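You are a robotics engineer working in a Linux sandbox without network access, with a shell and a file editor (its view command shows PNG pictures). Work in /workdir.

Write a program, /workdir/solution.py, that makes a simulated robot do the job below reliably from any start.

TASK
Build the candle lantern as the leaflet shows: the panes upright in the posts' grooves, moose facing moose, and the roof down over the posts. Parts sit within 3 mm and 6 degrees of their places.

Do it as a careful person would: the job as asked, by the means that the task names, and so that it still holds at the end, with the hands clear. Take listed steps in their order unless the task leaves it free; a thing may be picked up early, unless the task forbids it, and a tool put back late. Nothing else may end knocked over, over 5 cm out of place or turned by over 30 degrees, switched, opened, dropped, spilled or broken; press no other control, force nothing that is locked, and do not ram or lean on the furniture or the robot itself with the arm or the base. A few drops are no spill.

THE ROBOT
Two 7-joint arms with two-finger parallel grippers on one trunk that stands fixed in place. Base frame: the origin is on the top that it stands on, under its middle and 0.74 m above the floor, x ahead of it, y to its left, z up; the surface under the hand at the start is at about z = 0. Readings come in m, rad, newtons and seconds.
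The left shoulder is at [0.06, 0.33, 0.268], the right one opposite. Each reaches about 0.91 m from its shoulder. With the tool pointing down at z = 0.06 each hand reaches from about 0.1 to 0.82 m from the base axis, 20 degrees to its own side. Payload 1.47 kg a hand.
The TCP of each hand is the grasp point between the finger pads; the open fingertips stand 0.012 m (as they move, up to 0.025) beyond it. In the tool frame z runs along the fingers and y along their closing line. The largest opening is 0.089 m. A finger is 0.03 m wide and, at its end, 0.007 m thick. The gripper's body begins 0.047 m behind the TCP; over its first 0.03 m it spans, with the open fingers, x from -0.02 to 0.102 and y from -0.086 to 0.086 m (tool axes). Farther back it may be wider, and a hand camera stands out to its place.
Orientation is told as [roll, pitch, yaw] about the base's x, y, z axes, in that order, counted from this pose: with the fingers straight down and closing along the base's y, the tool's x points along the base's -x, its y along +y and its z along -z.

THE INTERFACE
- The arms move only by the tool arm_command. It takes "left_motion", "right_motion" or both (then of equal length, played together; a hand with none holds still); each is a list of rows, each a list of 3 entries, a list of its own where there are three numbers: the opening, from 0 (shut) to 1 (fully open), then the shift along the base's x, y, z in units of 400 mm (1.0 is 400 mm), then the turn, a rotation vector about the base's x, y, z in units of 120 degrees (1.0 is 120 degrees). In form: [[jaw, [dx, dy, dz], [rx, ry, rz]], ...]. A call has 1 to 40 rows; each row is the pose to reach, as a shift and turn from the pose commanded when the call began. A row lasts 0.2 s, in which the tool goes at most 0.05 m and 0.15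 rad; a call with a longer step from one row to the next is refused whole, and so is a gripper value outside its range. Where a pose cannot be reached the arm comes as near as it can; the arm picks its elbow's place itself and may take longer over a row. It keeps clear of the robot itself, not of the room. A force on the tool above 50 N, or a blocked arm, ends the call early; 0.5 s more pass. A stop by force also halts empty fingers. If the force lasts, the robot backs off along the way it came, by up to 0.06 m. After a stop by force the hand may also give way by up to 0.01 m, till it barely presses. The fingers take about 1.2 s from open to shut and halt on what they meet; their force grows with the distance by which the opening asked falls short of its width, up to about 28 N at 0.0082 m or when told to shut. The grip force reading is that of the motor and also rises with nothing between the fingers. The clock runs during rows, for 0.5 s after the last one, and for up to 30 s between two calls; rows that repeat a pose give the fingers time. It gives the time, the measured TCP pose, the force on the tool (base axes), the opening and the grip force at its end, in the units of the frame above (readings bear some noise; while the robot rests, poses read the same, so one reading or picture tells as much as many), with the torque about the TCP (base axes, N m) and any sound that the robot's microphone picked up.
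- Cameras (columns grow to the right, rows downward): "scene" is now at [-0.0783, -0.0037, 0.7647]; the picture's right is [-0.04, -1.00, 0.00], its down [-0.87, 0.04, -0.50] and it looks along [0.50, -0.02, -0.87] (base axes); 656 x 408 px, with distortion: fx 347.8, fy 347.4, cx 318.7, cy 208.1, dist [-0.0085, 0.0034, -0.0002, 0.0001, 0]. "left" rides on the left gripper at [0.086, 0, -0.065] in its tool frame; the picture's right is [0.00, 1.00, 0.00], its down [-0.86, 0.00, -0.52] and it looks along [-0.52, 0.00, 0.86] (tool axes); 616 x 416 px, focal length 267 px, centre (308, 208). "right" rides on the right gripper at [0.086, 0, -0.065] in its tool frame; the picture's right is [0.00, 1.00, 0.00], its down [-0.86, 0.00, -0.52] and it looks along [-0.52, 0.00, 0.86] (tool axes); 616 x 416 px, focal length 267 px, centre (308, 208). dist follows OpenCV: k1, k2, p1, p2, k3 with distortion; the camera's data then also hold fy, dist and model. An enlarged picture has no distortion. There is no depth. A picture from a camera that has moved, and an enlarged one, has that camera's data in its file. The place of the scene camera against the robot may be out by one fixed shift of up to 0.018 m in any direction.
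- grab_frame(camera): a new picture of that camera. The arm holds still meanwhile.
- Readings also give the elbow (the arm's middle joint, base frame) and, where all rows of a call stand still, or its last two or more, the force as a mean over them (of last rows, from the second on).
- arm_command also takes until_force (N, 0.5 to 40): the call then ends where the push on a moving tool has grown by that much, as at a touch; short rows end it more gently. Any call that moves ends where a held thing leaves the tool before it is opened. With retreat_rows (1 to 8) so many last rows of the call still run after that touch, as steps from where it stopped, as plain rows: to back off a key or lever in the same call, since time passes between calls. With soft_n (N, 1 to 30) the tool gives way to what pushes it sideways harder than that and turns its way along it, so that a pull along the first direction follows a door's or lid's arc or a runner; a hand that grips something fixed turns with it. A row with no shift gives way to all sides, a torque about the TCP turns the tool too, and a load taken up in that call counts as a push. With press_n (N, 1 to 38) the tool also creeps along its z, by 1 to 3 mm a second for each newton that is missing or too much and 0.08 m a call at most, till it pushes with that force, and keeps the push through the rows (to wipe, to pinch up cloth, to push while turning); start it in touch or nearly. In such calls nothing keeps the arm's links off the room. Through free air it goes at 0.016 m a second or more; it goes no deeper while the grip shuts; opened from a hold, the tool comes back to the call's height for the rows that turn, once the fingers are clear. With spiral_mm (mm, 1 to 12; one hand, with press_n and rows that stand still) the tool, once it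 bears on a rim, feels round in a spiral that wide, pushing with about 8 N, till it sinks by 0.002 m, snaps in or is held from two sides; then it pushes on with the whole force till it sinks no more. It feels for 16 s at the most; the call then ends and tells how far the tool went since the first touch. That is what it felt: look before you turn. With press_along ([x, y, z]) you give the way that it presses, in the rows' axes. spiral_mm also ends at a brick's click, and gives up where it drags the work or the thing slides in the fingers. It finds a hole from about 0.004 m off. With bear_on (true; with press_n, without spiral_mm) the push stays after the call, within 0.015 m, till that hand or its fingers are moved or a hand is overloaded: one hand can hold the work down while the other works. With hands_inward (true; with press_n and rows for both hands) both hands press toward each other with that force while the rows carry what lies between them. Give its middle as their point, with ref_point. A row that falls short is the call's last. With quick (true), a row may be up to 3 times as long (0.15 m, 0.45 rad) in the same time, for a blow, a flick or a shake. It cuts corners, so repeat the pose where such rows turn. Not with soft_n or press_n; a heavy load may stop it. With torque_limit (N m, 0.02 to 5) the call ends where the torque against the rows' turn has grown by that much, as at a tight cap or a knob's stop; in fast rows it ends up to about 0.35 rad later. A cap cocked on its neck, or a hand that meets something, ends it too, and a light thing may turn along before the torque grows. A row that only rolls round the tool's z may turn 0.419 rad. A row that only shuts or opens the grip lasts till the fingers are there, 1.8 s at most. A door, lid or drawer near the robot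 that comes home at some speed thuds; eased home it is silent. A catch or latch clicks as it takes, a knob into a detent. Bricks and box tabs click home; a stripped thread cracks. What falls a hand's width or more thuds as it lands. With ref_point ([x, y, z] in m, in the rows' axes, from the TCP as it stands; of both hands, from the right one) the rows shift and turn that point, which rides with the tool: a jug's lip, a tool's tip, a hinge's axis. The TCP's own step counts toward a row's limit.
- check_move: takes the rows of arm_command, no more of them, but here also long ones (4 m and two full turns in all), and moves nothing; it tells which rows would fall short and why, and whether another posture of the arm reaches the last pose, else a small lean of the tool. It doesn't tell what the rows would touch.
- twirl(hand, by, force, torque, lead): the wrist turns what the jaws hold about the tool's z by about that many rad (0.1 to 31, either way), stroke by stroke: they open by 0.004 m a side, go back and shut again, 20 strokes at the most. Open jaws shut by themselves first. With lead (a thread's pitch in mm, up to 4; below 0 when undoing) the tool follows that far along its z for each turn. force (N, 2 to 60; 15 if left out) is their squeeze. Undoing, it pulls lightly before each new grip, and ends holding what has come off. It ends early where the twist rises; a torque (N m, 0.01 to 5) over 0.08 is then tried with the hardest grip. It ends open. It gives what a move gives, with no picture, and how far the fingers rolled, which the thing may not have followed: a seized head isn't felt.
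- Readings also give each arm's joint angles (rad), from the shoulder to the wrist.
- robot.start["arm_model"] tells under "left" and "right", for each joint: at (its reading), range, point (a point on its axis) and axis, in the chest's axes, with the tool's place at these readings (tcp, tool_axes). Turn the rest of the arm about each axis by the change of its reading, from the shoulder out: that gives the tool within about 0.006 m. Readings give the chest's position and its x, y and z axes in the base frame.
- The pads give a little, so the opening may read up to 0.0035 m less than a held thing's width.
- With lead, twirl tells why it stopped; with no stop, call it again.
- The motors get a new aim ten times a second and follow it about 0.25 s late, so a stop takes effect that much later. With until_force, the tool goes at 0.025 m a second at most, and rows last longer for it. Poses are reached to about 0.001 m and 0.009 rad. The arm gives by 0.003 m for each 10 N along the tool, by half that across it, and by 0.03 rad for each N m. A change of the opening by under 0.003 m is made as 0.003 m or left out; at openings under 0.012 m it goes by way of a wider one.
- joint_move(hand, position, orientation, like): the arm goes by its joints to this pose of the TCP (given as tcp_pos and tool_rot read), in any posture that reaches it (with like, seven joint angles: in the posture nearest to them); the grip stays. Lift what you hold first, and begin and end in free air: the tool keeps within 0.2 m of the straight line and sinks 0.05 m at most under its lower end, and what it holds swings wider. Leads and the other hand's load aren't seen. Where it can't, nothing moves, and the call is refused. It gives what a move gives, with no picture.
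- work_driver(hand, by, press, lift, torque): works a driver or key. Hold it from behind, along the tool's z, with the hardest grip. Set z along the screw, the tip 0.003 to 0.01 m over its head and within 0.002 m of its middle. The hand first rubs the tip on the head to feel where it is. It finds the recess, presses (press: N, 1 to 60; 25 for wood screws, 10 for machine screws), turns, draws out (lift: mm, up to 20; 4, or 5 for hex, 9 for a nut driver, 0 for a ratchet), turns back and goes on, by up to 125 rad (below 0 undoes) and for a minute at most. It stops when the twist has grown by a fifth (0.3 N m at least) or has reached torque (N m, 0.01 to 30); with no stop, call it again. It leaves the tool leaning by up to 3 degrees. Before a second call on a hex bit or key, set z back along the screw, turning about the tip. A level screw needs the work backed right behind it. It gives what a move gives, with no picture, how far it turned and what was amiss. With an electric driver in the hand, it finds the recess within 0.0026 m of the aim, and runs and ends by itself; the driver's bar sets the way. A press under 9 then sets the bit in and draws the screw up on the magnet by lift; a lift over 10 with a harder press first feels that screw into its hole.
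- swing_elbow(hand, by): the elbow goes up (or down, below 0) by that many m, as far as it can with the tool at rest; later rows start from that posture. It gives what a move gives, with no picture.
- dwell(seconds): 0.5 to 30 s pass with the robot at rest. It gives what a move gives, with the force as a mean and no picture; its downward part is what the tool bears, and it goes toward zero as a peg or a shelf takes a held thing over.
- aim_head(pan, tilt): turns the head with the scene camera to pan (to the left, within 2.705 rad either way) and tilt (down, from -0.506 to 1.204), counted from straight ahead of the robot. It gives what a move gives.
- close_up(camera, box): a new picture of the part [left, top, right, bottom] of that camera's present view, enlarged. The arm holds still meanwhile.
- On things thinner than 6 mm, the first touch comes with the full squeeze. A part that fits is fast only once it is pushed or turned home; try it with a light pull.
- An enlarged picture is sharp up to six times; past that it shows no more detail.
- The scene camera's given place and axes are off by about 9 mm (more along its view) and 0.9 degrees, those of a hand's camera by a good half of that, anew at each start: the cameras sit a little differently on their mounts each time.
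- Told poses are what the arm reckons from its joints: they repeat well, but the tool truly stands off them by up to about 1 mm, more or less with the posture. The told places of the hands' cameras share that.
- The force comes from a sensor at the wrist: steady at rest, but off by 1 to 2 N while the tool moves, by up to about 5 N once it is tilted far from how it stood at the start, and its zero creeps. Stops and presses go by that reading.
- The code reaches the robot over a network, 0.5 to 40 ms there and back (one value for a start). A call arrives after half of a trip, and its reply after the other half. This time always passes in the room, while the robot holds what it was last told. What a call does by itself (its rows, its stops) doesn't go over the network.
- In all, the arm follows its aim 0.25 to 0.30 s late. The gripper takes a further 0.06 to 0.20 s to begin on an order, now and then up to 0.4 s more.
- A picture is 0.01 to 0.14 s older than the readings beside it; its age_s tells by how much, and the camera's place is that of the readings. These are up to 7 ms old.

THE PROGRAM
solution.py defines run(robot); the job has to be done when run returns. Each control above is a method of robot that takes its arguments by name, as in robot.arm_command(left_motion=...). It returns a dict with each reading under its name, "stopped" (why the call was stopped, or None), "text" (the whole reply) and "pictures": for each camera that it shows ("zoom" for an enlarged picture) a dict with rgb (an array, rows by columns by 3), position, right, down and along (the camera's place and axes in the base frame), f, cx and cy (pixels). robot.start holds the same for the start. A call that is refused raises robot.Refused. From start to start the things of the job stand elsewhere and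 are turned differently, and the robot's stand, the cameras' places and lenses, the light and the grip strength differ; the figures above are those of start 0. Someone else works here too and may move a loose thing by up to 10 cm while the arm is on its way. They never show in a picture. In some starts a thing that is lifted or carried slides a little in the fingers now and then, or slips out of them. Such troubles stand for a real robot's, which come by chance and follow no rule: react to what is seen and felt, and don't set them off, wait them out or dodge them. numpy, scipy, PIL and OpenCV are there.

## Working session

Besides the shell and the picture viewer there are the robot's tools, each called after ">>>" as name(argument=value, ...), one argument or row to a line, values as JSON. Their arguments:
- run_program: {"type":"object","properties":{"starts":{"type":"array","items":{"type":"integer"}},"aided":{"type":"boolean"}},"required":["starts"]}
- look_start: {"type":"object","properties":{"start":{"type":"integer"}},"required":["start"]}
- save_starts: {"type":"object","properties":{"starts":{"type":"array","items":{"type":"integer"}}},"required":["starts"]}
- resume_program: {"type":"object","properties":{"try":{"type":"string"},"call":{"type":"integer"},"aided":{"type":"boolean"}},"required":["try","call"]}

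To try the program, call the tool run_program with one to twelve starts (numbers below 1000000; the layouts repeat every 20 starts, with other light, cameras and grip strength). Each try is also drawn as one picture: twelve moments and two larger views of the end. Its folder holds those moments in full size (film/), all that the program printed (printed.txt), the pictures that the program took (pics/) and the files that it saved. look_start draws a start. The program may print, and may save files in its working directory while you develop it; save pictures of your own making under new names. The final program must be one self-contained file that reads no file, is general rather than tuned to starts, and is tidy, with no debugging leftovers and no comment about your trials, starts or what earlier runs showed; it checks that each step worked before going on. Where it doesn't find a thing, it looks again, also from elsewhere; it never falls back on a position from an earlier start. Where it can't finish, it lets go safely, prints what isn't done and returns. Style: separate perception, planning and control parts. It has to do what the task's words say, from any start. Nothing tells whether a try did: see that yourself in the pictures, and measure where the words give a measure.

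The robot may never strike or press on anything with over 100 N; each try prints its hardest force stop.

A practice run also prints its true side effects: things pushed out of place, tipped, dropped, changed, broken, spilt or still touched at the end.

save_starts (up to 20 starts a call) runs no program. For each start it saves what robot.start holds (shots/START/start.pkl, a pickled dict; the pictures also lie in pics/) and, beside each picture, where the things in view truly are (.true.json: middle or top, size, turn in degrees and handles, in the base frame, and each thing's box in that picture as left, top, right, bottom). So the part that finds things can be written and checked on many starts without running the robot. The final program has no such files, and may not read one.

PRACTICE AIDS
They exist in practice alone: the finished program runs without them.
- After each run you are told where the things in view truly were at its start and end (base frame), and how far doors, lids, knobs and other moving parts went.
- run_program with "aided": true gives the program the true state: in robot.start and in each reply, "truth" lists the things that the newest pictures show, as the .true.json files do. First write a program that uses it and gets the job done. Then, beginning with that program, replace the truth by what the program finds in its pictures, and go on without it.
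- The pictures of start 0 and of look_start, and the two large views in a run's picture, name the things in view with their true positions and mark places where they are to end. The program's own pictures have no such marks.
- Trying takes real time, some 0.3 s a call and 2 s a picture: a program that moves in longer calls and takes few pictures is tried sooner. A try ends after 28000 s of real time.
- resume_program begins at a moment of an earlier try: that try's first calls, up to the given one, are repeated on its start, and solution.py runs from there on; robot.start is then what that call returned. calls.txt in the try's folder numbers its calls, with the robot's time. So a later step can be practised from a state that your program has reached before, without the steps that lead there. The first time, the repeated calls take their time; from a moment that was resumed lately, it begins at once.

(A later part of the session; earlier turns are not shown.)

>>> run_program(
  starts=[0,1,2,3,4,5],
  aided=true,
)

```text
start 0: the program ran to its end; ended at 105 s after 79 calls; force stops 0; side effects: none; picture: runs/024_start0/film.png
truly, at the start (base frame, m): lantern base middle [0.344, -0.007, 0.017], turned 77.0 degrees; pillar candle middle [0.524, 0.261, 0.03], turned 84.0 degrees; grooved post middle [0.3, 0.28, 0.075], turned -59.0 degrees; grooved post middle [0.351, 0.311, 0.075], turned 31.0 degrees; grooved post middle [0.331, 0.229, 0.075], turned 31.0 degrees; grooved post middle [0.382, 0.26, 0.075], turned -149.0 degrees; moose pane middle [0.387, -0.234, 0.062], turned -66.0 degrees; pine pane middle [0.427, -0.325, 0.062], turned -66.0 degrees; moose pane middle [0.478, -0.303, 0.062], turned -66.0 degrees; pine pane middle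 [0.438, -0.211, 0.062], turned -66.0 degrees; copper roof middle [0.231, -0.232, 0.035], turned 81.0 degrees; pane block middle [0.432, -0.268, 0.012], turned -66.0 degrees; lantern leaflet middle [0.641, 0.01, 0.133], turned -89.0 degrees; post block middle [0.341, 0.27, 0.012], turned -59.0 degrees
truly, at the end (base frame, m): lantern base middle [0.344, -0.007, 0.017], turned 77.0 degrees; pillar candle middle [0.576, 0.27, 0.018], turned 99.0 degrees; grooved post middle [0.3, 0.28, 0.075], turned -59.0 degrees; grooved post middle [0.351, 0.311, 0.075], turned 31.0 degrees; grooved post middle [0.331, 0.229, 0.075], turned 31.0 degrees; grooved post middle [0.382, 0.26, 0.075], turned -149.0 degrees; moose pane middle [0.387, -0.234, 0.062], turned -66.0 degrees; pine pane middle [0.427, -0.325, 0.062], turned -66.0 degrees; moose pane middle [0.478, -0.303, 0.062], turned -66.0 degrees; pine pane middle [0.438, -0.211, 0.062], turned -66.0 degrees; copper roof middle [0.231, -0.232, 0.035], turned 81.0 degrees; pressure gauge middle [0.276, 0.64, 0.021], turned -90.0 degrees; filter pad middle [0.451, 0.537, 0.071], turned -90.0 degrees; hollow frame middle [0.451, 0.572, 0.071], turned -90.0 degrees; end plate middle [0.451, 0.502, 0.071], turned -90.0 degrees; filter pad middle [0.451, 0.607, 0.071], turned -90.0 degrees
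Setback: INJECTED drop of candle
  search: candle fallen [576. 270.  19.] lean 88
Setback: no way to reach the candle
Setback: no way to reach the candle
Setback: no way to reach the candle
Setback: no way to reach the candle
Setback: no way to reach the candle
Setback: no way to reach the candle
Setback: no way to reach the candle
Not done: candle, post, post, post, post, moose pane, moose pane, pine pane, pine pane, roof
real 136s, 78 calls

start 1: the program ran to its end; ended at 95 s after 73 calls; force stops 0; side effects: none; picture: runs/024_start1/film.png
truly, at the start (base frame, m): lantern base middle [0.36, 0.036, 0.017], turned 91.0 degrees; pillar candle middle [0.486, 0.109, 0.03], turned 21.0 degrees; grooved post middle [0.401, 0.284, 0.075], turned -103.0 degrees; grooved post middle [0.459, 0.271, 0.075], turned -13.0 degrees; grooved post middle [0.387, 0.226, 0.075], turned -13.0 degrees; grooved post middle [0.446, 0.212, 0.075], turned 167.0 degrees; moose pane middle [0.401, -0.244, 0.062], turned -63.0 degrees; pine pane middle [0.445, -0.333, 0.062], turned -63.0 degrees; moose pane middle [0.495, -0.308, 0.062], turned -63.0 degrees; pine pane middle [0.451, -0.219, 0.062], turned -63.0 degrees; copper roof middle [0.128, -0.127, 0.035], turned 9.0 degrees; pane block middle [0.448, -0.276, 0.012], turned -63.0 degrees; post block middle [0.423, 0.248, 0.012], turned -103.0 degrees; lantern leaflet middle [0.641, 0.07, 0.133], turned -95.0 degrees; end plate middle [0.451, 0.502, 0.071], turned -90.0 degrees
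truly, at the end (base frame, m): lantern base middle [0.36, 0.036, 0.017], turned 91.0 degrees; pillar candle middle [0.502, 0.212, 0.018], turned 125.0 degrees; grooved post middle [0.401, 0.284, 0.075], turned -103.0 degrees; grooved post middle [0.459, 0.271, 0.075], turned -13.0 degrees; grooved post middle [0.387, 0.226, 0.075], turned -13.0 degrees; grooved post middle [0.446, 0.212, 0.075], turned 167.0 degrees; moose pane middle [0.401, -0.244, 0.062], turned -63.0 degrees; pine pane middle [0.445, -0.333, 0.062], turned -63.0 degrees; moose pane middle [0.495, -0.308, 0.062], turned -63.0 degrees; pine pane middle [0.451, -0.219, 0.062], turned -63.0 degrees; copper roof middle [0.128, -0.127, 0.035], turned 9.0 degrees; pressure gauge middle [0.276, 0.64, 0.021], turned -90.0 degrees; filter pad middle [0.451, 0.537, 0.071], turned -90.0 degrees; hollow frame middle [0.451, 0.572, 0.071], turned -90.0 degrees; end plate middle [0.451, 0.502, 0.071], turned -90.0 degrees; filter pad middle [0.451, 0.607, 0.071], turned -90.0 degrees
Setback: INJECTED drop of candle
  search: candle fallen [502. 212.  20.] lean 93
Setback: no way to reach the candle
Setback: no way to reach the candle
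Setback: no way to reach the candle
Setback: no way to reach the candle
Setback: no way to reach the candle
Setback: no way to reach the candle
Setback: no way to reach the candle
Not done: candle, post, post, post, post, moose pane, moose pane, pine pane, pine pane, roof
real 123s, 72 calls

start 2: the program ran to its end; ended at 896 s after 668 calls; force stops 0; side effects: none; picture: runs/024_start2/film.png
truly, at the start (base frame, m): lantern base middle [0.173, 0.182, 0.017], turned 53.0 degrees; pillar candle middle [0.432, 0.108, 0.03], turned -107.0 degrees; grooved post middle [0.371, 0.268, 0.075], turned -75.0 degrees; grooved post middle [0.429, 0.283, 0.075], turned 15.0 degrees; grooved post middle [0.386, 0.21, 0.075], turned 15.0 degrees; grooved post middle [0.444, 0.225, 0.075], turned -165.0 degrees; moose pane middle [0.326, -0.146, 0.062], turned -80.0 degrees; pine pane middle [0.344, -0.245, 0.062], turned -80.0 degrees; moose pane middle [0.398, -0.235, 0.062], turned -80.0 degrees; pine pane middle [0.381, -0.137, 0.062], turned -80.0 degrees; copper roof middle [0.195, -0.164, 0.035], turned 145.0 degrees; post block middle [0.408, 0.247, 0.012], turned -75.0 degrees; lantern leaflet middle [0.609, 0.003, 0.133], turned -89.0 degrees; pane block middle [0.362, -0.191, 0.012], turned -80.0 degrees; end plate middle [0.451, 0.502, 0.071], turned -90.0 degrees; filter pad middle [0.451, 0.537, 0.071], turned -90.0 degrees
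truly, at the end (base frame, m): lantern base middle [0.173, 0.181, 0.017], turned 53.0 degrees; pillar candle middle [0.173, 0.182, 0.052], turned 32.0 degrees; grooved post middle [0.109, 0.172, 0.073], turned 143.0 degrees; grooved post middle [0.237, 0.19, 0.073], turned -37.0 degrees; grooved post middle [0.164, 0.246, 0.073], turned 53.0 degrees; grooved post middle [0.182, 0.117, 0.073], turned -128.0 degrees; moose pane middle [0.21, 0.154, 0.078], turned -127.0 degrees; pine pane middle [0.345, -0.245, 0.062], turned -80.0 degrees; moose pane middle [0.48, -0.38, 0.002], turned -7.0 degrees; pine pane middle [0.381, -0.136, 0.062], turned -80.0 degrees; copper roof middle [0.195, -0.164, 0.035], turned 145.0 degrees; pressure gauge middle [0.276, 0.64, 0.021], turned -90.0 degrees; filter pad middle [0.451, 0.537, 0.071], turned -90.0 degrees; hollow frame middle [0.451, 0.572, 0.071], turned -90.0 degrees; end plate middle [0.451, 0.502, 0.071], turned -90.0 degrees; filter pad middle [0.451, 0.607, 0.071], turned -90.0 degrees
Setback: INJECTED drop of candle
  search: candle fallen [469. 147.  20.] lean 86
Setback: the part has to be taken anew
Setback: INJECTED drop of post
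  search: post fallen [403. 137.  20.] lean 99
Setback: no way to bring the post
Setback: INJECTED drop of moose pane
  search: moose pane fallen [ 458. -224.   16.] lean 104
Setback: the part has to be taken anew
Setback: no way to reach the moose pane
Setback: no way to reach the moose pane
Setback: no way to reach the moose pane
Setback: no way to reach the moose pane
Setback: no way to reach the moose pane
Setback: no way to reach the moose pane
Not done: moose pane, pine pane, pine pane, roof
real 1295s, 655 calls

start 3: the program ran to its end; ended at 826 s after 652 calls; force stops 0; side effects: none; picture: runs/024_start3/film.png
truly, at the start (base frame, m): lantern base middle [0.369, 0.071, 0.017], turned -180.0 degrees; pillar candle middle [0.223, 0.361, 0.03], turned -104.0 degrees; grooved post middle [0.282, 0.262, 0.075], turned -92.0 degrees; grooved post middle [0.342, 0.26, 0.075], turned -2.0 degrees; grooved post middle [0.28, 0.202, 0.075], turned -2.0 degrees; grooved post middle [0.34, 0.2, 0.075], turned 178.0 degrees; moose pane middle [0.347, -0.122, 0.062], turned -87.0 degrees; pine pane middle [0.353, -0.222, 0.062], turned -87.0 degrees; moose pane middle [0.409, -0.218, 0.062], turned -87.0 degrees; pine pane middle [0.402, -0.118, 0.062], turned -87.0 degrees; copper roof middle [0.208, -0.292, 0.035], turned -56.0 degrees; pane block middle [0.378, -0.17, 0.012], turned -87.0 degrees; post block middle [0.311, 0.231, 0.012], turned -92.0 degrees; lantern leaflet middle [0.55, 0.02, 0.133], turned -90.0 degrees; end plate middle [0.351, 0.502, 0.071], turned -90.0 degrees
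truly, at the end (base frame, m): lantern base middle [0.369, 0.071, 0.017], turned -180.0 degrees; pillar candle middle [0.369, 0.071, 0.052], turned -21.0 degrees; grooved post middle [0.415, 0.117, 0.073], turned 0.0 degrees; grooved post middle [0.415, 0.025, 0.073], turned -90.0 degrees; grooved post middle [0.323, 0.117, 0.073], turned 92.0 degrees; grooved post middle [0.323, 0.025, 0.073], turned -180.0 degrees; moose pane middle [0.37, 0.117, 0.078], turned 0.0 degrees; pine pane middle [0.502, -0.372, 0.002], turned 173.0 degrees; moose pane middle [0.37, 0.025, 0.078], turned -180.0 degrees; pine pane middle [0.324, 0.07, 0.078], turned -90.0 degrees; copper roof middle [0.208, -0.292, 0.035], turned -56.0 degrees; filter pad middle [0.351, 0.537, 0.071], turned -90.0 degrees; hollow frame middle [0.351, 0.572, 0.071], turned -90.0 degrees; end plate middle [0.351, 0.502, 0.071], turned -90.0 degrees; filter pad middle [0.351, 0.607, 0.071], turned -90.0 degrees; waffle plate middle [0.351, 0.642, 0.071], turned 90.0 degrees
Setback: the candle slipped out of the fingers
  search: candle fallen [217. 306.  18.] lean 90
Setback: the part has to be taken anew
Setback: INJECTED drop of post
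  search: post standing [343. 260.  74.] lean 0
Setback: INJECTED drop of moose pane
  search: moose pane fallen [ 379. -219.   67.] lean 32
Setback: the right arm finds no way
Setback: the part has to be taken anew
Setback: the pine pane is not between the fingers
Setback: the pine pane is not between the fingers
Setback: the fingers missed the pine pane
Setback: the pine pane is not between the fingers
Setback: the pine pane is not between the fingers
Setback: the fingers missed the pine pane
Setback: the pine pane is not between the fingers
Setback: the pine pane is not between the fingers
Not done: pine pane, roof
real 1142s, 645 calls

start 4: the program ran to its end; ended at 815 s after 627 calls; force stops 0; side effects: none; picture: runs/024_start4/film.png
truly, at the start (base frame, m): lantern base middle [0.358, 0.018, 0.017], turned 1.0 degrees; pillar candle middle [0.202, 0.049, 0.03], turned 129.0 degrees; grooved post middle [0.301, 0.231, 0.075], turned -120.0 degrees; grooved post middle [0.353, 0.2, 0.075], turned -30.0 degrees; grooved post middle [0.271, 0.179, 0.075], turned -30.0 degrees; grooved post middle [0.323, 0.149, 0.075], turned 150.0 degrees; moose pane middle [0.394, -0.197, 0.062], turned -93.0 degrees; pine pane middle [0.389, -0.296, 0.062], turned -93.0 degrees; moose pane middle [0.444, -0.299, 0.062], turned -93.0 degrees; pine pane middle [0.45, -0.2, 0.062], turned -93.0 degrees; copper roof middle [0.128, -0.174, 0.035], turned -35.0 degrees; lantern leaflet middle [0.561, 0.122, 0.133], turned -91.0 degrees; pane block middle [0.419, -0.248, 0.012], turned -93.0 degrees; post block middle [0.312, 0.19, 0.012], turned -120.0 degrees
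truly, at the end (base frame, m): lantern base middle [0.358, 0.018, 0.017], turned 1.0 degrees; pillar candle middle [0.358, 0.019, 0.052], turned 180.0 degrees; grooved post middle [0.313, -0.028, 0.073], turned -179.0 degrees; grooved post middle [0.405, -0.027, 0.073], turned -88.0 degrees; grooved post middle [0.403, 0.065, 0.073], turned 1.0 degrees; grooved post middle [0.311, 0.064, 0.073], turned 91.0 degrees; moose pane middle [0.404, 0.02, 0.078], turned -89.0 degrees; pine pane middle [0.447, -0.295, 0.026], turned -92.0 degrees; moose pane middle [0.313, 0.018, 0.078], turned -89.0 degrees; pine pane middle [0.359, -0.027, 0.078], turned 0.0 degrees; copper roof middle [0.128, -0.174, 0.035], turned -35.0 degrees; filter pad middle [0.401, 0.537, 0.071], turned -90.0 degrees; hollow frame middle [0.401, 0.572, 0.071], turned -90.0 degrees; end plate middle [0.401, 0.502, 0.071], turned -90.0 degrees; filter pad middle [0.401, 0.607, 0.071], turned -90.0 degrees; pressure gauge middle [0.226, 0.64, 0.021], turned -90.0 degrees
Setback: the candle is not between the fingers
Setback: INJECTED drop of candle
  search: candle fallen [256.  45.  18.] lean 87
Setback: INJECTED drop of post
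  search: post fallen [393. 314.  10.] lean 90
Setback: INJECTED drop of pine pane
  search: pine pane standing [ 383. -295.   62.] lean 1
Setback: the pine pane is not between the fingers
Setback: the pine pane is not between the fingers
Setback: the fingers missed the pine pane
Setback: the pine pane is not where it was seen
  search: pine pane standing [ 383. -286.   62.] lean 2
Setback: the pine pane is not between the fingers
Setback: the fingers missed the pine pane
Setback: the pine pane is not between the fingers
Setback: the pine pane is not between the fingers
Setback: the pine pane is not between the fingers
Not done: pine pane, roof
real 1122s, 621 calls

start 5: the program ran to its end; ended at 268 s after 376 calls; force stops 0; side effects: cl candle is still touched; picture: runs/024_start5/film.png
truly, at the start (base frame, m): lantern base middle [0.397, 0.048, 0.017], turned -89.0 degrees; pillar candle middle [0.173, 0.239, 0.03], turned 166.0 degrees; grooved post middle [0.327, 0.222, 0.075], turned -80.0 degrees; grooved post middle [0.387, 0.232, 0.075], turned 10.0 degrees; grooved post middle [0.337, 0.163, 0.075], turned 10.0 degrees; grooved post middle [0.397, 0.173, 0.075], turned -170.0 degrees; moose pane middle [0.333, -0.258, 0.062], turned -90.0 degrees; pine pane middle [0.334, -0.358, 0.062], turned -90.0 degrees; moose pane middle [0.39, -0.358, 0.062], turned -90.0 degrees; pine pane middle [0.389, -0.258, 0.062], turned -90.0 degrees; copper roof middle [0.22, -0.009, 0.035], turned 1.0 degrees; pane block middle [0.361, -0.308, 0.012], turned -90.0 degrees; post block middle [0.362, 0.197, 0.012], turned -80.0 degrees; lantern leaflet middle [0.595, -0.021, 0.133], turned -89.0 degrees; end plate middle [0.401, 0.452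, 0.071], turned -90.0 degrees
truly, at the end (base frame, m): lantern base middle [0.397, 0.048, 0.017], turned -89.0 degrees; grooved post middle [0.327, 0.222, 0.075], turned -80.0 degrees; grooved post middle [0.387, 0.232, 0.075], turned 10.0 degrees; grooved post middle [0.337, 0.163, 0.075], turned 10.0 degrees; grooved post middle [0.397, 0.173, 0.075], turned -170.0 degrees; moose pane middle [0.333, -0.258, 0.062], turned -90.0 degrees; pine pane middle [0.334, -0.358, 0.062], turned -90.0 degrees; moose pane middle [0.39, -0.358, 0.062], turned -90.0 degrees; pine pane middle [0.389, -0.258, 0.062], turned -90.0 degrees; copper roof middle [0.22, -0.009, 0.035], turned 1.0 degrees; post block middle [0.362, 0.197, 0.012], turned -80.0 degrees; end plate middle [0.404, 0.451, 0.071], turned -89.0 degrees; filter pad middle [0.404, 0.486, 0.071], turned -89.0 degrees; hollow frame middle [0.402, 0.521, 0.071], turned -89.0 degrees; slotted block middle [0.402, 0.539, 0.015], turned -89.0 degrees; filter pad middle [0.402, 0.556, 0.071], turned -89.0 degrees
Setback: INJECTED drop of candle
  search: candle fallen [141. 207.  17.] lean 91
Setback: the part has to be taken anew
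Setback: the part has to be taken anew
Setback: the left arm falls short
Setback: the left arm falls short
Setback: the left arm falls short
Setback: the left arm falls short
Setback: the left arm falls short
Setback: the left arm falls short
Not done: candle, post, post, post, post, moose pane, moose pane, pine pane, pine pane, roof
real 435s, 372 calls
```

```bash
cd /workdir; cat lg ctx; for s in 0 1; do echo == $s; grep -n -A12 'searched' runs/024_start$s/log.txt | cut -c1-220 | head -20; done; echo == 5;  sed -n '/searched/,$p' runs/024_start5/log.txt | grep -v '  check' | cut -c1-200 | head -120
```

```text
#!/bin/bash
# lg RUN PATTERN [N] : compact log
grep -E "$2" runs/$1*/log.txt | sed -E 's/ +/ /g; s/\[ /[/g; s/STOP stopped in (row [0-9]+).*asked.*/TOUCH \1/; s/r\[-?0\. -?0\.\]//g; s/^runs\/[0-9]+_start([0-9]+)\/log.txt:/S\1/' | cut -c1-${W:-170} | tail -n ${3:-200}
#!/bin/bash
# ctx RUN PATTERN BEFORE AFTER [nth]
f=$(ls runs/$1/log.txt); n=$(grep -nE "$2" $f | sed -n ${5:-1}p | cut -d: -f1)
sed -n "$((n-$3)),$((n+$4))p" $f | sed -E 's/^ *[0-9]+ //; s/ +/ /g; s/\[ /[/g; s/STOP stopped in (row [0-9]+).*asked.*/TOUCH \1/; s/r\[-?0\. -?0\.\]//g; s/ t[0-9.]+ / /' | cut -c1-${W:-175}
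== 0
149: 116 c69 searched False True [576.49 269.86  19.45] lean 88
150- 119 c69 TRUTH search pillar candle [576. 270.  18.] tilt 90 yaw 99.0 | err [ 0.49 -0.14  1.45] lean 88
151- 119 c69 TAKE  
152- 119 c69 PLAN_TAKING  
153- 119 c69 CHOOSE 
154- 119 c69 CHOOSE 
155- 119 c69 CHOOSE 
156- 119 c69 SETBACK no way to reach the candle
157- 119 c69 TAKE_STOCK
158- 119 c69 OVERVIEW
159- 122 c71   l 16  t99.5 [239.7 539.9 399.9] [0.0, 0.002, 2.201] F [0.2, 0.0, -0.3] w 0.0596  
160- 123 c72    fit v17 base s0.96 n145 [343.4  -7.8   0. ] y77.3 r[-0.  0.] d [ 1.3 -0.2  0. ] [ 0.  0. -1.]
161- 123 c72    fit v17 base s0.48 n143 [324.9  -3.    0. ] y58.7 r[-0.  0.] d [12.6 -2.1  0. ] [ 0.  0. 74.]
== 1
143: 101 c63 searched False True [502.1  212.2   19.63] lean 93
144- 104 c63 TRUTH search pillar candle [502. 212.  18.] tilt 90 yaw 125.0 | err [0.1  0.2  1.63] lean 93
145- 104 c63 TAKE  
146- 104 c63 PLAN_TAKING  
147- 104 c63 CHOOSE 
148- 104 c63 CHOOSE 
149- 104 c63 CHOOSE 
150- 104 c63 SETBACK no way to reach the candle
151- 104 c63 TAKE_STOCK
152- 104 c63 OVERVIEW
153- 108 c65   l 15  t89.0 [239.9 540.3 400. ] [0.002, 0.003, 2.199] F [0.5, 0.7, -0.1] w 0.0596  
154- 109 c66    fit v17 base s0.95 n140 [359.6  36.1   0. ] y1.4 r[-0.  0.] d [ 1.1 -1.3  0. ] [0. 0. 0.]
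155- 109 c66    fit v17 post block s0.88 n171 [424.  248.4   0. ] y76.9 r[-0.  0.] d [ 1.2 -0.8  0. ] [  0.   0. -81.]
== 5
 148 c189 searched False True [140.5  206.67  17.08] lean 91
 150 c189 TRUTH search pillar candle [141. 207.  18.] tilt 90 yaw 131.0 | err [-0.5  -0.33 -0.92] lean 91
 150 c189 TAKE  
 150 c189 PLAN_TAKING  
 150 c189 CHOOSE 
 150 c189 CHOOSE 
 155 c193   l 16  t93.5 [240.  539.7 399.9] [-0.004, 0.002, 2.204] F [0.2, 0.0, -0.1] w 0.0605  
 158 c198 plan 8.09 left SIDE [122.8 189.8  26.1] y43.6 r[ 221. -232.]
 158 c198 INSPECT left candle  
 160 c200   l 15  t97.3 [173.1 128.3 193.9] [-0.004, 0.002, 2.333] F [0.6, 0.3, 0.3] w 0.0576  
 161 c201    fit v19 candle s0.89 n210 [119.2 186.1  18.4] y-48.5 r[-657.  754.] d [1.7 1.  0.3] [-34.  35.   0.]
 162 c201    fit v19 candle s0.85 n204 [164.3 225.5  18.1] y-47.3 r[ 660. -751.] d [ 1.7 -1.  -0.2] [-32. -28.  -0.]
 162 c201 PLAN_TAKING  
 162 c201 CHOOSE 
 162 c201 CHOOSE 
 166 c205   l 15  t101.8 [239.2 540.6 400. ] [0.002, -0.002, 2.2] F [0.0, 0.0, 0.0] w 0.0576  
 172 c216 plan 8.39 left SIDE [134.5 199.4  26.9] y41.3 r[ 221. -251.]
 172 c216 TRUTH side pillar candle [141. 207.  18.] tilt 90 yaw 131.0 | err [ 0.73 -1.33  0.34] lean 89
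 172 c216 PICK_BY_SIDE left candle 
 176 c218   l 21  t106.8 [134.  199.1  86.5] [0.011, -0.342, 0.719] F [0.0, -0.1, 0.3] w 0.0576  
 179 c219   l 11 g4 t109.5 [135.  199.2  32.9] [-0.003, -0.342, 0.723] F [0.0, 0.1, 0.4] w 0.0576  
 181 c220   l 13 g3 t112.0 [134.9 198.7  25.6] [-0.003, -0.34, 0.722] F [0.5, -0.4, 0.4] w 0.0576 STOP stopped in row 10 (left hand): the force on the tool changed by as much as was asked; the command
 182 c221   l 1  t112.7 [134.6 198.9  28.1] [-0.005, -0.34, 0.722] F [0.2, 0.0, 0.3] w 0.0576  
 183 c222   l 2  t114.2 [134.2 198.9  28.5] [-0.003, -0.34, 0.722] F [0.2, 0.2, 0.6] w 0.0356  
 185 c223   l 5  t115.8 [134.  199.5  53.9] [-0.003, -0.34, 0.722] F [0.2, 0.2, -0.1] w 0.0356  
 189 c224   l 12  t118.7 [134.  199.1 225.3] [-0.003, -0.34, 0.722] F [-0.1, 0.1, -0.5] w 0.0356  
 190 c225    TRUE in hand pillar candle [  5.82   0.59 -12.98] tilt 90 yaw 90
 190 c225    fit v20 candle s0.96 n280 [163.9 225.2 214.7] y-48.4 r[ 659. -752.] d [-0.3 -0.2  0.5] [ 0. -8. -0.]
 190 c225    fit v20 candle s0.97 n175 [118.7 185.6 214.8] y-48.4 r[-659.  752.] d [-0.3  0.2 -0.5] [ 0.  7. -0.]
 190 c225 LAY_DOWN left
 197 c235   l 10  t122.2 [172.9 193.6  72.9] [0.005, -0.342, 0.74] F [-0.1, 0.6, 0.1] w 0.0356  
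 202 c236   l 18 g3 t126.2 [173.  194.1  28.6] [0.005, -0.342, 0.74] F [-0.1, 0.1, 0.6] w 0.0356 STOP stopped in row 17 (left hand): the force on the tool changed by as much as was asked; the commande
 202 c236 LET_GO left  
 204 c237   l 2  t127.7 [173.  194.1  28.6] [0.005, -0.342, 0.74] F [0.3, 0.0, 0.3] w 0.0584  
 206 c238   l 4  t129.0 [172.3 193.8  68.3] [0.003, -0.341, 0.74] F [0.0, 0.2, 0.2] w 0.0584  
 206 c238 SETBACK the part has to be taken anew
 206 c238 TAKE_STOCK
 206 c238 OVERVIEW
 211 c240   l 19  t133.6 [239.8 539.8 400.2] [0.0, 0.0, 2.205] F [0.0, 0.2, 0.2] w 0.0584  
 212 c241    fit v21 base s0.97 n136 [397.   48.1   0. ] y1.7 r[-0.  0.] d [3.8 1.3 0. ] [0. 0. 5.]
 212 c241    fit v21 base s0.46 n135 [413.4  37.9   0. ] y19.7 r[-0.  0.] d [-6.2  3.   0. ] [  0.   0. -81.]
 212 c241    fit v21 post block s0.85 n159 [360.8 197.3   0. ] y10.1 r[-0.  0.] d [ 0.4 -2.1  0. ] [0. 0. 1.]
 212 c241    fit v21 post block s0.61 n159 [340.5 191.3   0. ] y12.5 r[-0.  0.] d [10.5 -0.8  0. ] [ 0.  0. 41.]
 212 c241    fit v21 post block s0.57 n161 [379.2 206.4   0. ] y10.7 r[-0.  0.] d [-7.   3.6  0. ] [   0.    0. -149.]
 212 c241    fit v21 post block s0.62 n160 [419.2 208.8   0. ] y12.0 r[-0.  0.] d [ 0.8 -5.8  0. ] [  0.   0. -46.]
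 213 c241    fit v21 pane block s0.88 n188 [ 362.5 -307.4    0. ] y90.7 r[-0.  0.] d [-5.2 -7.1  0. ] [ 0.  0. -8.]
 213 c241    fit v21 pane block s0.54 n187 [ 327.2 -288.2    0. ] y91.4 r[-0.  0.] d [-6.7  1.8  0. ] [  0.   0. -76.]
 213 c241    fit v21 pane block s0.74 n188 [ 364.7 -310.6    0. ] y92.0 r[-0.  0.] d [18.7 -0.7  0. ] [ 0.  0. 14.]
 213 c241    fit v21 pane block s0.58 n188 [ 362.5 -272.7    0. ] y92.7 r[-0.  0.] d [-1.1 -7.1  0. ] [  0.   0. -53.]
 213 c241    fit v21 roof s0.85 n104 [220.4  -9.8   0. ] y1.9 r[-0.  0.] d [-5.1  1.3  0. ] [0. 0. 4.]
 213 c241    fit v21 roof s0.39 n115 [210.7  -5.    0. ] y14.8 r[-0.  0.] d [11.4 -4.2  0. ] [  0.   0. -92.]
 213 c241    fit v21 roof s0.43 n103 [221.8 -44.    0. ] y2.8 r[-0.  0.] d [-1.3 -5.9  0. ] [  0.   0. -62.]
 213 c241    fit v21 roof s0.36 n113 [235.6   4.8   0. ] y-24.1 r[-0.  0.] d [11.8 -6.1  0. ] [  0.   0. 109.]
 213 c241 FETCH  
 213 c241 TAKE  
 213 c241 PLAN_TAKING  
 213 c241 CHOOSE 
 213 c241 CHOOSE 
 225 c256 plan 7.73 left SIDE [187.3 207.1  26.4] y-137.6 r[-231.  253.]
 225 c256 INSPECT left candle  
 228 c258   l 12  t138.1 [280.  237.7 194.9] [0.0, 0.002, -2.924] F [0.3, -0.2, 0.2] w 0.0584  
 230 c259    fit v22 candle s0.76 n174 [202.4 223.3  17.2] y-37.5 r[ 689. -722.] d [ 0.6  1.4 -1.8] [-1. 64.  0.]
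 230 c259    fit v22 candle s0.78 n190 [158.4 182.2  19.2] y-49.9 r[-671.  742.] d [ 1.1 -1.4  1.5] [ 1. 14. -0.]
 230 c259 PLAN_TAKING  
 230 c259 CHOOSE 
 230 c259 CHOOSE 
 236 c263   l 12  t141.8 [239.9 539.6 399.4] [-0.003, 0.005, 2.206] F [0.6, -0.1, 0.0] w 0.0584  
 245 c276 plan 7.69 left SIDE [174.1 196.3  28. ] y43.6 r[ 197. -207.]
 246 c276 TRUTH side pillar candle [179. 202.  18.] tilt 90 yaw 132.0 | err [1.71 0.64 1.04] lean 87
 246 c276 PICK_BY_SIDE left candle 
 251 c278   l 20  t146.7 [173.7 196.1  87.7] [0.002, -0.293, 0.765] F [0.5, 0.5, 0.8] w 0.0584  
 254 c279   l 11 g4 t149.4 [173.9 196.8  34.6] [-0.002, -0.291, 0.763] F [0.1, -0.1, 0.5] w 0.0584  
 257 c280   l 13 g3 t152.3 [173.9 196.1  25. ] [-0.002, -0.291, 0.765] F [0.1, 0.2, 1.0] w 0.0584 STOP stopped in row 12 (left hand): the force on the tool changed by as much as was asked; the command
 258 c281   l 1  t153.0 [173.6 196.3  27.7] [-0.002, -0.291, 0.765] F [0.4, 0.2, 0.5] w 0.0584  
 260 c282   l 2  t154.8 [174.7 196.   28.2] [-0.002, -0.291, 0.765] F [0.1, 0.0, 0.5] w 0.0356  
 262 c283   l 5  t156.3 [173.8 196.1  52.9] [-0.002, -0.29, 0.765] F [0.0, 0.4, -0.9] w 0.0356  
 266 c284   l 12  t159.2 [174.  196.6 225. ] [-0.002, -0.291, 0.763] F [0.0, 0.4, -0.3] w 0.0356  
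 267 c285    TRUE in hand pillar candle [  4.17   0.47 -11.69] tilt 90 yaw 90
 268 c285    fit v23 candle s0.93 n277 [201.2 222.7 214.8] y-45.8 r[ 693. -721.] d [-0.9 -0.4  1.1] [ 24. -54.  -0.]
 268 c285    fit v23 candle s0.94 n174 [158.  181.1 215. ] y-45.7 r[-694.  720.] d [-0.9  0.4 -1.2] [24. 53.  0.]
 268 c285 LAY_DOWN left
 274 c291   l 8  t162.2 [174.3 194.3  73.4] [0.0, -0.29, 0.742] F [0.2, 0.1, -0.6] w 0.0356  
 279 c292   l 18 g3 t166.2 [174.6 194.7  28.2] [0.0, -0.29, 0.74] F [-0.4, 0.2, 1.2] w 0.0356 STOP stopped in row 17 (left hand): the force on the tool changed by as much as was asked; the commanded p
 279 c292 LET_GO left  
 281 c293   l 2  t167.5 [174.6 194.7  28.1] [0.0, -0.29, 0.74] F [-0.2, 0.0, 0.3] w 0.0584  
 282 c294   l 4  t168.8 [174.1 194.8  68.4] [-0.001, -0.29, 0.742] F [0.3, 0.5, 0.1] w 0.0584  
 282 c294 SETBACK the part has to be taken anew
 282 c294 TAKE_STOCK
 282 c294 OVERVIEW
 285 c296   l 19  t173.3 [239.5 540.4 399.5] [0.002, 0.002, 2.203] F [0.2, 0.1, -0.4] w 0.0584  
 286 c297    fit v24 base s0.96 n136 [397.   48.1   0. ] y1.7 r[-0.  0.] d [3.8 1.3 0. ] [0. 0. 4.]
 287 c297    fit v24 base s0.45 n135 [416.9  50.    0. ] y18.9 r[-0.  0.] d [ 2.  12.6  0. ] [  0.   0. -96.]
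 287 c297    fit v24 post block s0.87 n159 [360.8 197.3   0. ] y10.2 r[-0.  0.] d [ 0.5 -2.1  0. ] [0. 0. 1.]
 287 c297    fit v24 post block s0.59 n159 [340.7 191.4   0. ] y12.4 r[-0.  0.] d [10.7 -0.8  0. ] [ 0.  0. 41.]
 287 c297    fit v24 post block s0.57 n161 [378.9 206.1   0. ] y10.6 r[-0.  0.] d [-6.7  8.1  0. ] [0. 0. 9.]
 287 c297    fit v24 post block s0.65 n160 [419.4 208.7   0. ] y11.7 r[-0.  0.] d [ 0.9 -6.   0. ] [  0.   0. -52.]
 287 c297    fit v24 pane block s0.86 n187 [ 362.6 -307.5    0. ] y90.7 r[-0.  0.] d [-2.3 -7.2  0. ] [ 0.  0. -9.]
 287 c297    fit v24 pane block s0.53 n187 [ 327.2 -287.5    0. ] y91.4 r[-0.  0.] d [-6.   1.7  0. ] [  0.   0. -76.]
 287 c297    fit v24 pane block s0.61 n186 [ 362.4 -289.2    0. ] y90.0 r[-0.  0.] d [-9.8 -8.5  0. ] [  0.   0. 139.]
 287 c297    fit v24 roof s0.86 n104 [220.4  -9.9   0. ] y1.9 r[-0.  0.] d [-5.1  1.2  0. ] [0. 0. 3.]
 287 c297    fit v24 roof s0.40 n115 [202.4 -11.7   0. ] y13.7 r[-0.  0.] d [ 1.4 -7.7  0. ] [   0.    0. -111.]
 287 c297    fit v24 roof s0.50 n103 [222.2 -24.4   0. ] y4.9 r[-0.  0.] d [ 1.2 13.5  0. ] [  0.   0. -25.]
 287 c297    fit v24 roof s0.41 n113 [232.   24.6   0. ] y-22.5 r[-0.  0.] d [-1.3  9.2  0. ] [  0.   0. 137.]
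 287 c297 FETCH  
 287 c297 TAKE  
 287 c297 PLAN_TAKING  
 287 c297 CHOOSE 
 287 c297 CHOOSE 
 296 c312 plan 7.73 left SIDE [187.5 206.4  26.4] y-137.4 r[-233.  254.]
 296 c312 INSPECT left candle  
 299 c314   l 12  t177.8 [279.7 237.9 194.8] [-0.002, 0.0, -2.917] F [0.1, 0.2, -0.3] w 0.0584  
 300 c315    fit v25 candle s0.74 n173 [203.7 221.7  17.3] y-37.6 r[ 691. -721.] d [ 1.1  0.1 -2. ] [-1. 61.  0.]
 300 c315    fit v25 candle s0.78 n191 [159.6 180.4  19. ] y-49.7 r[-672.  740.] d [ 1.5 -0.1  1.5] [ 0. 16.  0.]
 300 c315 PLAN_TAKING  
 300 c315 CHOOSE 
 300 c315 CHOOSE 
 304 c319   l 12  t181.6 [240.1 540.4 400.4] [0.003, 0.0, 2.206] F [0.4, -0.3, -0.1] w 0.0584  
 311 c332 plan 7.59 left SIDE [164.7 184.3  28.9] y43.8 r[ 198. -207.]
 311 c332 TRUTH side pillar candle [180. 200.  18.] tilt 90 yaw 132.0 | err [2.05 0.97 1.05] lean 87
 311 c332 PICK_BY_SIDE left candle 
```

View /workdir/runs/024_start5/film.png

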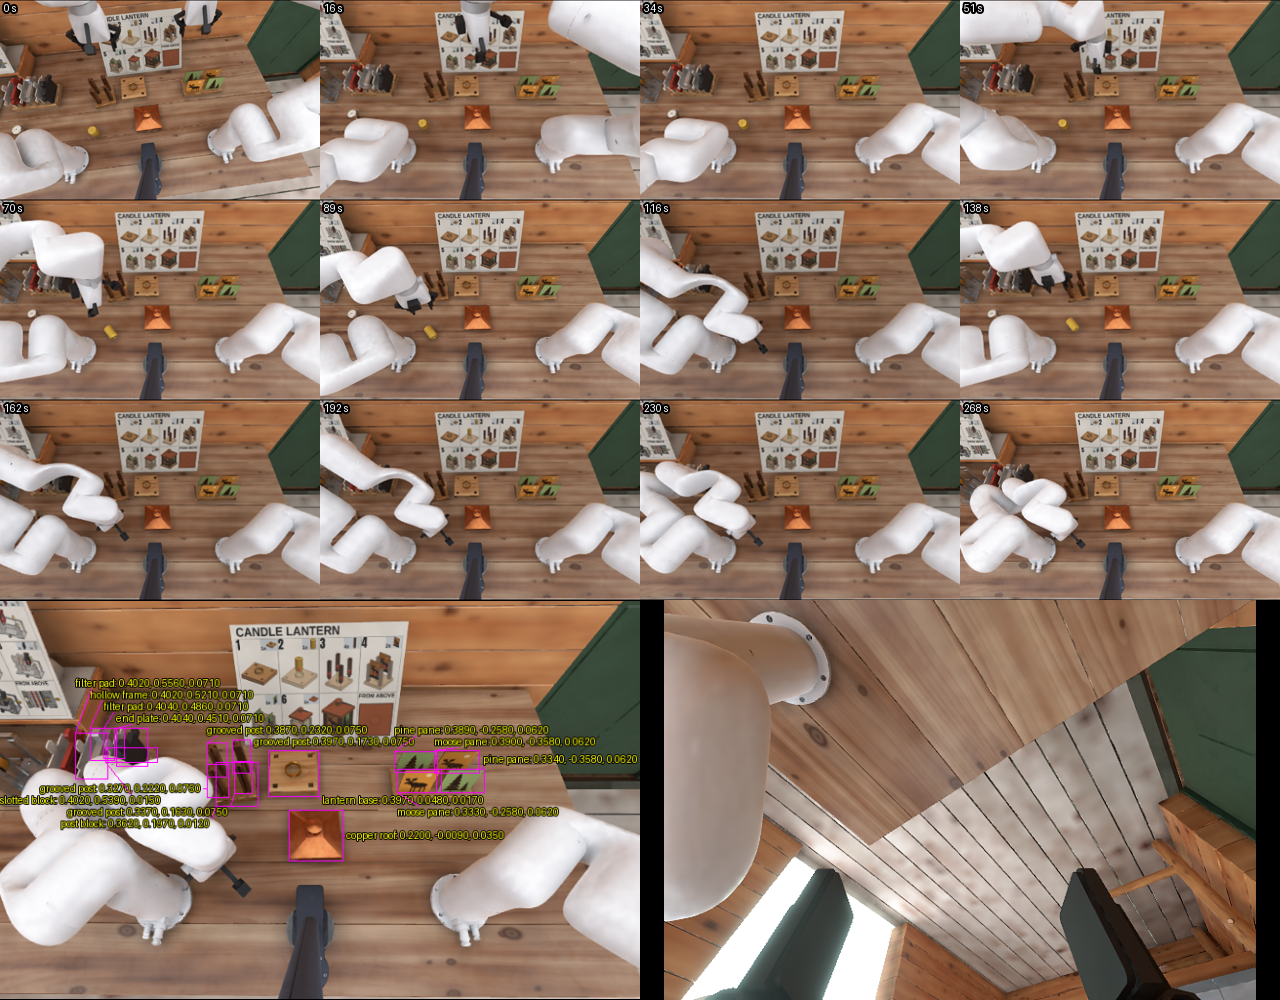

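```bash
cd /workdir; F='fit v|  check|CHOOSE|PLAN_TAKING|OVERVIEW|TAKE_STOCK|FETCH'; sed -n '/c332 PICK_BY_SIDE/,$p' runs/024_start5/log.txt | grep -vE "$F" | cut -c1-230 | head -24; echo; echo == 2; sed -n '/searched False True \[458/,$p' runs/024_start2/log.txt | grep -vE '  check|CHOOSE|PLAN_TAKING|OVERVIEW|TAKE_STOCK|FETCH|base|block|roof' | cut -c1-170 | head -50
```

```text
 311 c332 PICK_BY_SIDE left candle 
 315 c334   l 21  t186.7 [164.3 184.8  88.8] [0.002, -0.295, 0.764] F [0.1, 0.3, 0.0] w 0.0584  
 318 c335   l 11 g4 t189.5 [165.  184.5  34.7] [0.002, -0.293, 0.764] F [0.1, -0.1, 0.3] w 0.0584  
 320 c336   l 13 g3 t192.3 [164.7 184.   25.1] [0.0, -0.293, 0.764] F [0.2, 0.4, 0.3] w 0.0584 STOP stopped in row 12 (left hand): the force on the tool changed by as much as was asked; the commanded pose now lies on the row's lin
 321 c337   l 1  t193.0 [164.6 184.2  28. ] [0.0, -0.291, 0.764] F [0.5, 0.4, 0.1] w 0.0584  
 323 c338   l 2  t194.6 [164.7 184.1  28.2] [0.0, -0.291, 0.764] F [0.6, 0.0, 1.1] w 0.0352  
 325 c339   l 5  t196.1 [164.8 184.4  53.1] [0.0, -0.291, 0.764] F [0.1, 0.1, -0.3] w 0.0352  
 328 c340   l 12  t199.0 [164.2 183.9 225.2] [0.0, -0.291, 0.764] F [0.0, 0.3, -0.6] w 0.0352  
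 329 c341    TRUE in hand pillar candle [ 18.01  -0.03 -16.04] tilt 90 yaw 90
 330 c341 LAY_DOWN left
 335 c343   l 10  t202.9 [144.3 224.   72.9] [-0.002, -0.295, 0.836] F [-0.1, 0.3, -0.2] w 0.0352  
 340 c344   l 18 g3 t205.9 [145.5 221.4  42.1] [0.002, -0.297, 0.838] F [-0.2, 0.3, -0.5] w 0.0352  SHORT
 340 c344     TEXT left hand out of reach, approached as far as the arm can: row 12 (row 12: joint 2, 4 at its end (1 is at the shoulder); short by 0.004 m and 0.0 rad)
 340 c344 SETBACK the left arm falls short
 347 c346   l 20  t211.2 [240.7 539.8 399.3] [0.005, 0.002, 2.196] F [0.1, 0.0, -0.7] w 0.0352  
 348 c347    TRUE in hand pillar candle [ 17.81   0.28 -16.27] tilt 73 yaw 98
 349 c347 STOW left
 349 c347 LAY_DOWN left
 357 c349   l 21  t216.8 [145.2 223.7  72.3] [0.003, -0.297, 0.843] F [0.5, -0.1, -0.8] w 0.0352  
 361 c350   l 18 g3 t219.8 [146.  221.6  41. ] [0.005, -0.298, 0.843] F [0.0, 0.3, -0.8] w 0.0352  SHORT
 361 c350     TEXT left hand out of reach, approached as far as the arm can: row 12 (row 12: joint 2, 4 at its end (1 is at the shoulder); short by 0.004 m and 0.0 rad)
 361 c350 SETBACK the left arm falls short
 368 c352   l 20  t224.3 [239.5 540.7 400.4] [0.007, 0.001, 2.194] F [0.1, 0.3, -0.7] w 0.0352  
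 368 c353    TRUE in hand pillar candle [ 17.76   0.07 -16.38] tilt 73 yaw 98

== 2
```

```bash
cd /workdir; echo == 3; sed -n '/searched False True \[ *37[89]/,$p' runs/024_start3/log.txt | grep -E 'SETBACK|TRUTH|plan |searched|HAND_OVER|LAY_DOWN|PICK|fit v.* (pine )?pane s' | cut -c1-170 | head -40; echo == 4;  sed -n '/searched False False \[ *38[23]/,$p' runs/024_start4/log.txt | grep -E 'SETBACK|TRUTH|plan |searched|HAND_OVER|LAY_DOWN|PICK|fit v.* (pine )?pane s| g[0-9]' | cut -c1-170 | head -24;  grep -B12 'searched False False \[ *38[23]' runs/024_start4/log.txt | grep -E 'pane s' | cut -c1-170
```

```text
== 3
 671 c416 searched False True [ 379.19 -218.87   67.27] lean 32
 677 c416 TRUTH search moose pane [ 378. -218.   68.] tilt 36 yaw -87.0 | err [ 1.19 -0.87 -0.73] lean 32
 678 c417 plan 6.21 right SIDE [ 362.8 -221.3  125.2] y-171.7 r[-43. 296.]
 681 c420    fit v61 moose pane s0.89 n103 [ 409.3 -215.4   22. ] y-86.7 r[  61. -558.] d [-0.2 -0.4  1.5] [ 31. -18.  -2.]
 683 c424 plan 10.60 right  [ 353.5 -221.5  104.8] y-86.7 r[  61. -558.] [369.1  25.5 122. ] y-179.9 r[-0.  0.]
 683 c424 PICK_BY_TOP right moose pane 
 684 c426 SETBACK the right arm finds no way
 688 c430 plan 6.03 right SIDE [ 360.  -220.8  125.8] y-173.8 r[-29. 270.]
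 691 c433    fit v63 moose pane s1.00 n63 [ 409.7 -215.3   22.3] y-86.7 r[  62. -567.] d [-0.  -0.1 -0. ] [11.  1. -1.]
 692 c434 plan 6.07 right SIDE [ 359.2 -220.9  125.5] y-173.7 r[-29. 259.]
 692 c434 TRUTH side moose pane [ 378. -218.   68.] tilt 36 yaw -87.0 | err [-0.04 -0.81  0.32] lean 35
 692 c434 PICK_BY_SIDE right moose pane 
 705 c442    fit v64 moose pane s1.00 n125 [ 409.9 -215.6  129.4] y-86.4 r[  67. -580.] d [ 0.5 -0.3  0. ] [ 15.   1. -57.]
 705 c442 LAY_DOWN right
 733 c447 SETBACK the part has to be taken anew
 740 c451 plan 1.63 right SIDE [ 499.6 -385.6   15.1] y83.6 r[ 1. -0.]
 745 c454    fit v66 moose pane s0.96 n197 [ 494.9 -432.7    3.5] y173.8 r[-994.  108.] d [-0.5  2.5  2.7] [-9.  4. 40.]
 745 c455 plan 1.39 right SIDE [ 500.3 -383.2   17.6] y83.8 r[10. -1.]
 746 c455 TRUTH side moose pane [ 501. -379.    5.] tilt 90 yaw 173.0 | err [-0.03  1.93 -1.01] lean 89
 746 c455 PICK_BY_SIDE right moose pane 
 767 c464    fit v67 moose pane s0.99 n215 [ 494.4 -433.2  212.7] y-6.2 r[-994.  108.] d [-0.7 -1.4 -0.6] [-6. -1. -2.]
 767 c464 HAND_OVER right 
 793 c469 plan 0.54 left  [399.  300.5 349.4] y122.8 r[-2.  2.] [369.1  25.5 132. ] y-179.9 r[-0.  0.]
 799 c472    fit v68 moose pane s0.96 n106 [398.3 299.7 237.6] y-56.8 r[-2.  2.] d [ 0.2 -0.7 -1.8] [-0. -0.  6.]
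 800 c473 plan 0.54 left  [398.5 300.  347.6] y123.2 r[-2.  2.] [369.1  25.5 132. ] y-179.9 r[-0.  0.]
 800 c473 PICK_BY_TOP left moose pane 
 810 c477    fit v69 moose pane s0.92 n123 [399.1 299.9 236.9] y-57.2 r[-13.   3.] d [-0.2  1.2 -0.7] [-7. -8. -7.]
 829 c485 plan 0.52 left  [369.8  25.5 132.8] y-179.9 r[-0.  7.]
 907 c508    fit v72 moose pane s0.95 n16 [369.7  25.2  22. ] y-180.0 r[1. 1.] d [0.  0.1 0. ] [-1. -1. -3.]
 908 c509 plan 1.68 left  [ 395.9 -117.8  106. ] y95.0 r[-0.  0.] [323.6  71.2 122. ] y90.2 r[-0.  0.]
 911 c512    fit v73 pane s0.76 n69 [ 400.5 -118.2    6. ] y94.8 r[  2. -23.] d [-0.7 -4.4  0. ] [-23.   0.  -3.]
 911 c513 plan 1.70 left  [ 400.3 -118.2  106. ] y94.8 r[-0.  0.] [323.6  71.2 122. ] y90.2 r[-0.  0.]
 911 c513 PICK_BY_TOP left pine pane 
 917 c517    fit v74 pine pane s0.74 n101 [ 400.7 -118.2    6. ] y93.4 r[  2. -23.] d [ 0.  -0.2 -0. ] [ -0.   0. -25.]
 921 c520 plan 1.27 left  [323.6  71.3 121.8] y90.2 r[-0.  0.]
 992 c543    fit v77 pine pane s1.00 n18 [323.5  70.5  22. ] y90.1 r[1. 4.] d [-0.  -0.3  0. ] [ 4. -1. -3.]
 996 c546 plan 1.56 right  [ 348.8 -222.3  106. ] y-85.0 r[-0.  0.] [415.2  70.9 122. ] y-89.8 r[-0.  0.]
 999 c549    fit v78 pane s0.59 n70 [ 349.3 -216.9    6. ] y94.9 r[  3. -40.] d [ 5.4 -0.7  0. ] [-40.   0.  -1.]
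 999 c550 plan 1.56 right  [ 349.  -216.9  106. ] y-85.1 r[-0.  0.] [415.2  70.9 122. ] y-89.8 r[-0.  0.]
 999 c550 PICK_BY_TOP right pine pane 
== 4
 738 c368 searched False False [ 382.79 -294.9    62.02] lean 1
 739 c368 TRUTH search pine pane [ 449. -295.   26.] tilt 90 yaw -93.0 | err [-66.21   0.1   36.02] lean 1
 739 c369 plan 1.35 right  [ 383.3 -294.9  106. ] y87.1 r[-0.  0.] [357.4 -27.  122. ] y-179.1 r[-0.  0.]
 746 c372    fit v70 pane s0.62 n94 [ 380.4 -291.8    6. ] y86.8 r[0. 9.] d [3.  2.9 0. ] [ 9.  0. -6.]
 746 c373 plan 1.35 right  [ 380.5 -291.8  106. ] y86.8 r[-0.  0.] [357.4 -27.  122. ] y-179.1 r[-0.  0.]
 746 c373 PICK_BY_TOP right pine pane 
 750 c376   r 11 g6 t526.2 [ 380.8 -291.6  106.2] [0.004, -0.001, 1.513] F [0.4, -0.8, 0.9] w 0.024  
 751 c377    fit v71 pine pane s0.48 n130 [ 383.4 -292.     6. ] y88.4 r[0. 9.] d [-0. -3. -0.] [-0.  0. 28.]
 751 c377 SETBACK the pine pane is not between the fingers
 758 c381 plan 1.37 right  [ 447.  -199.7  106. ] y87.3 r[-0.  0.] [357.4 -27.  122. ] y-179.1 r[-0.  0.]
 763 c384    fit v73 pane s0.88 n64 [ 443.7 -197.8    6. ] y87.1 r[ -2. -32.] d [1.7 3.7 0. ] [-32.  -0.  -4.]
 763 c385 plan 1.37 right  [ 443.4 -197.8  106. ] y87.1 r[-0.  0.] [357.4 -27.  122. ] y-179.1 r[-0.  0.]
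 763 c385 PICK_BY_TOP right pine pane 
 768 c388   r 12 g6 t543.3 [ 443.1 -198.2  106.4] [0.002, 0.0, 1.517] F [0.4, -0.3, 0.2] w 0.024  
 769 c389    fit v74 pine pane s0.65 n130 [ 444.1 -197.9    6. ] y86.5 r[ -2. -32.] d [ 0.  -0.5 -0. ] [ -0.   0. -10.]
 774 c392 plan 1.22 right  [357.8 -27.  122. ] y-179.1 r[-0. -0.]
 800 c397   r 40 g3 t562.3 [420.5 -27.8 237. ] [-0.002, 0.002, -3.128] F [0.0, -0.5, 0.4] w 0.0027  
 803 c398   r 12 g3 t563.6 [420.6 -27.7 237. ] [-0.002, 0.002, -3.128] F [-0.2, -0.3, 0.8] w 0.0027 STOP stopped in row 4 (right hand): the force on the tool changed by a
 817 c401   r 31 g3 t570.6 [392.7 -28.8 236.8] [-0.002, 0.0, -3.121] F [-0.1, -0.8, 1.1] w 0.0027 STOP stopped in row 22 (right hand): the force on the tool changed by as
 825 c405   r 5 g4 t574.2 [366.  -27.5 243.6] [0.002, -0.115, -3.13] F [0.3, -0.8, 0.1] w 0.0027  
 828 c406   r 6 g4 t576.0 [366.  -27.5 235.9] [0.002, -0.113, -3.13] F [-0.1, -0.5, 0.1] w 0.0027  
 831 c407   r 3 g4 t577.1 [369.7 -27.9 235.5] [-0.003, -0.11, -3.135] F [0.7, -0.7, 0.0] w 0.0027  
 836 c408   r 8 g4 t579.3 [358.9 -27.8 231.9] [0.0, -0.004, -3.135] F [0.4, -0.4, 0.2] w 0.0027  
 840 c409   r 5 g4 t580.9 [357.  -28.2 224.8] [-0.007, 0.003, -3.135] F [-0.4, -0.9, 0.3] w 0.0027  
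 738 c368    fit v69 pane s0.58 n88 [ 383.4 -294.9    6. ] y87.1 r[ -1. -10.] d [ 0.8 -2.8  0. ] [-10.  -0.  -3.]
 942 c475    fit v87 pane s0.55 n84 [ 381.8 -288.8    6. ] y87.2 r[-0. -1.] d [ 0.2 -3.6  0. ] [-1. -0.  2.]
 949 c478    fit v88 pane s0.59 n105 [ 381.6 -285.6    6. ] y87.0 r[ 2. 32.] d [ 3.4 -3.5  0. ] [32. -0. -2.]
```

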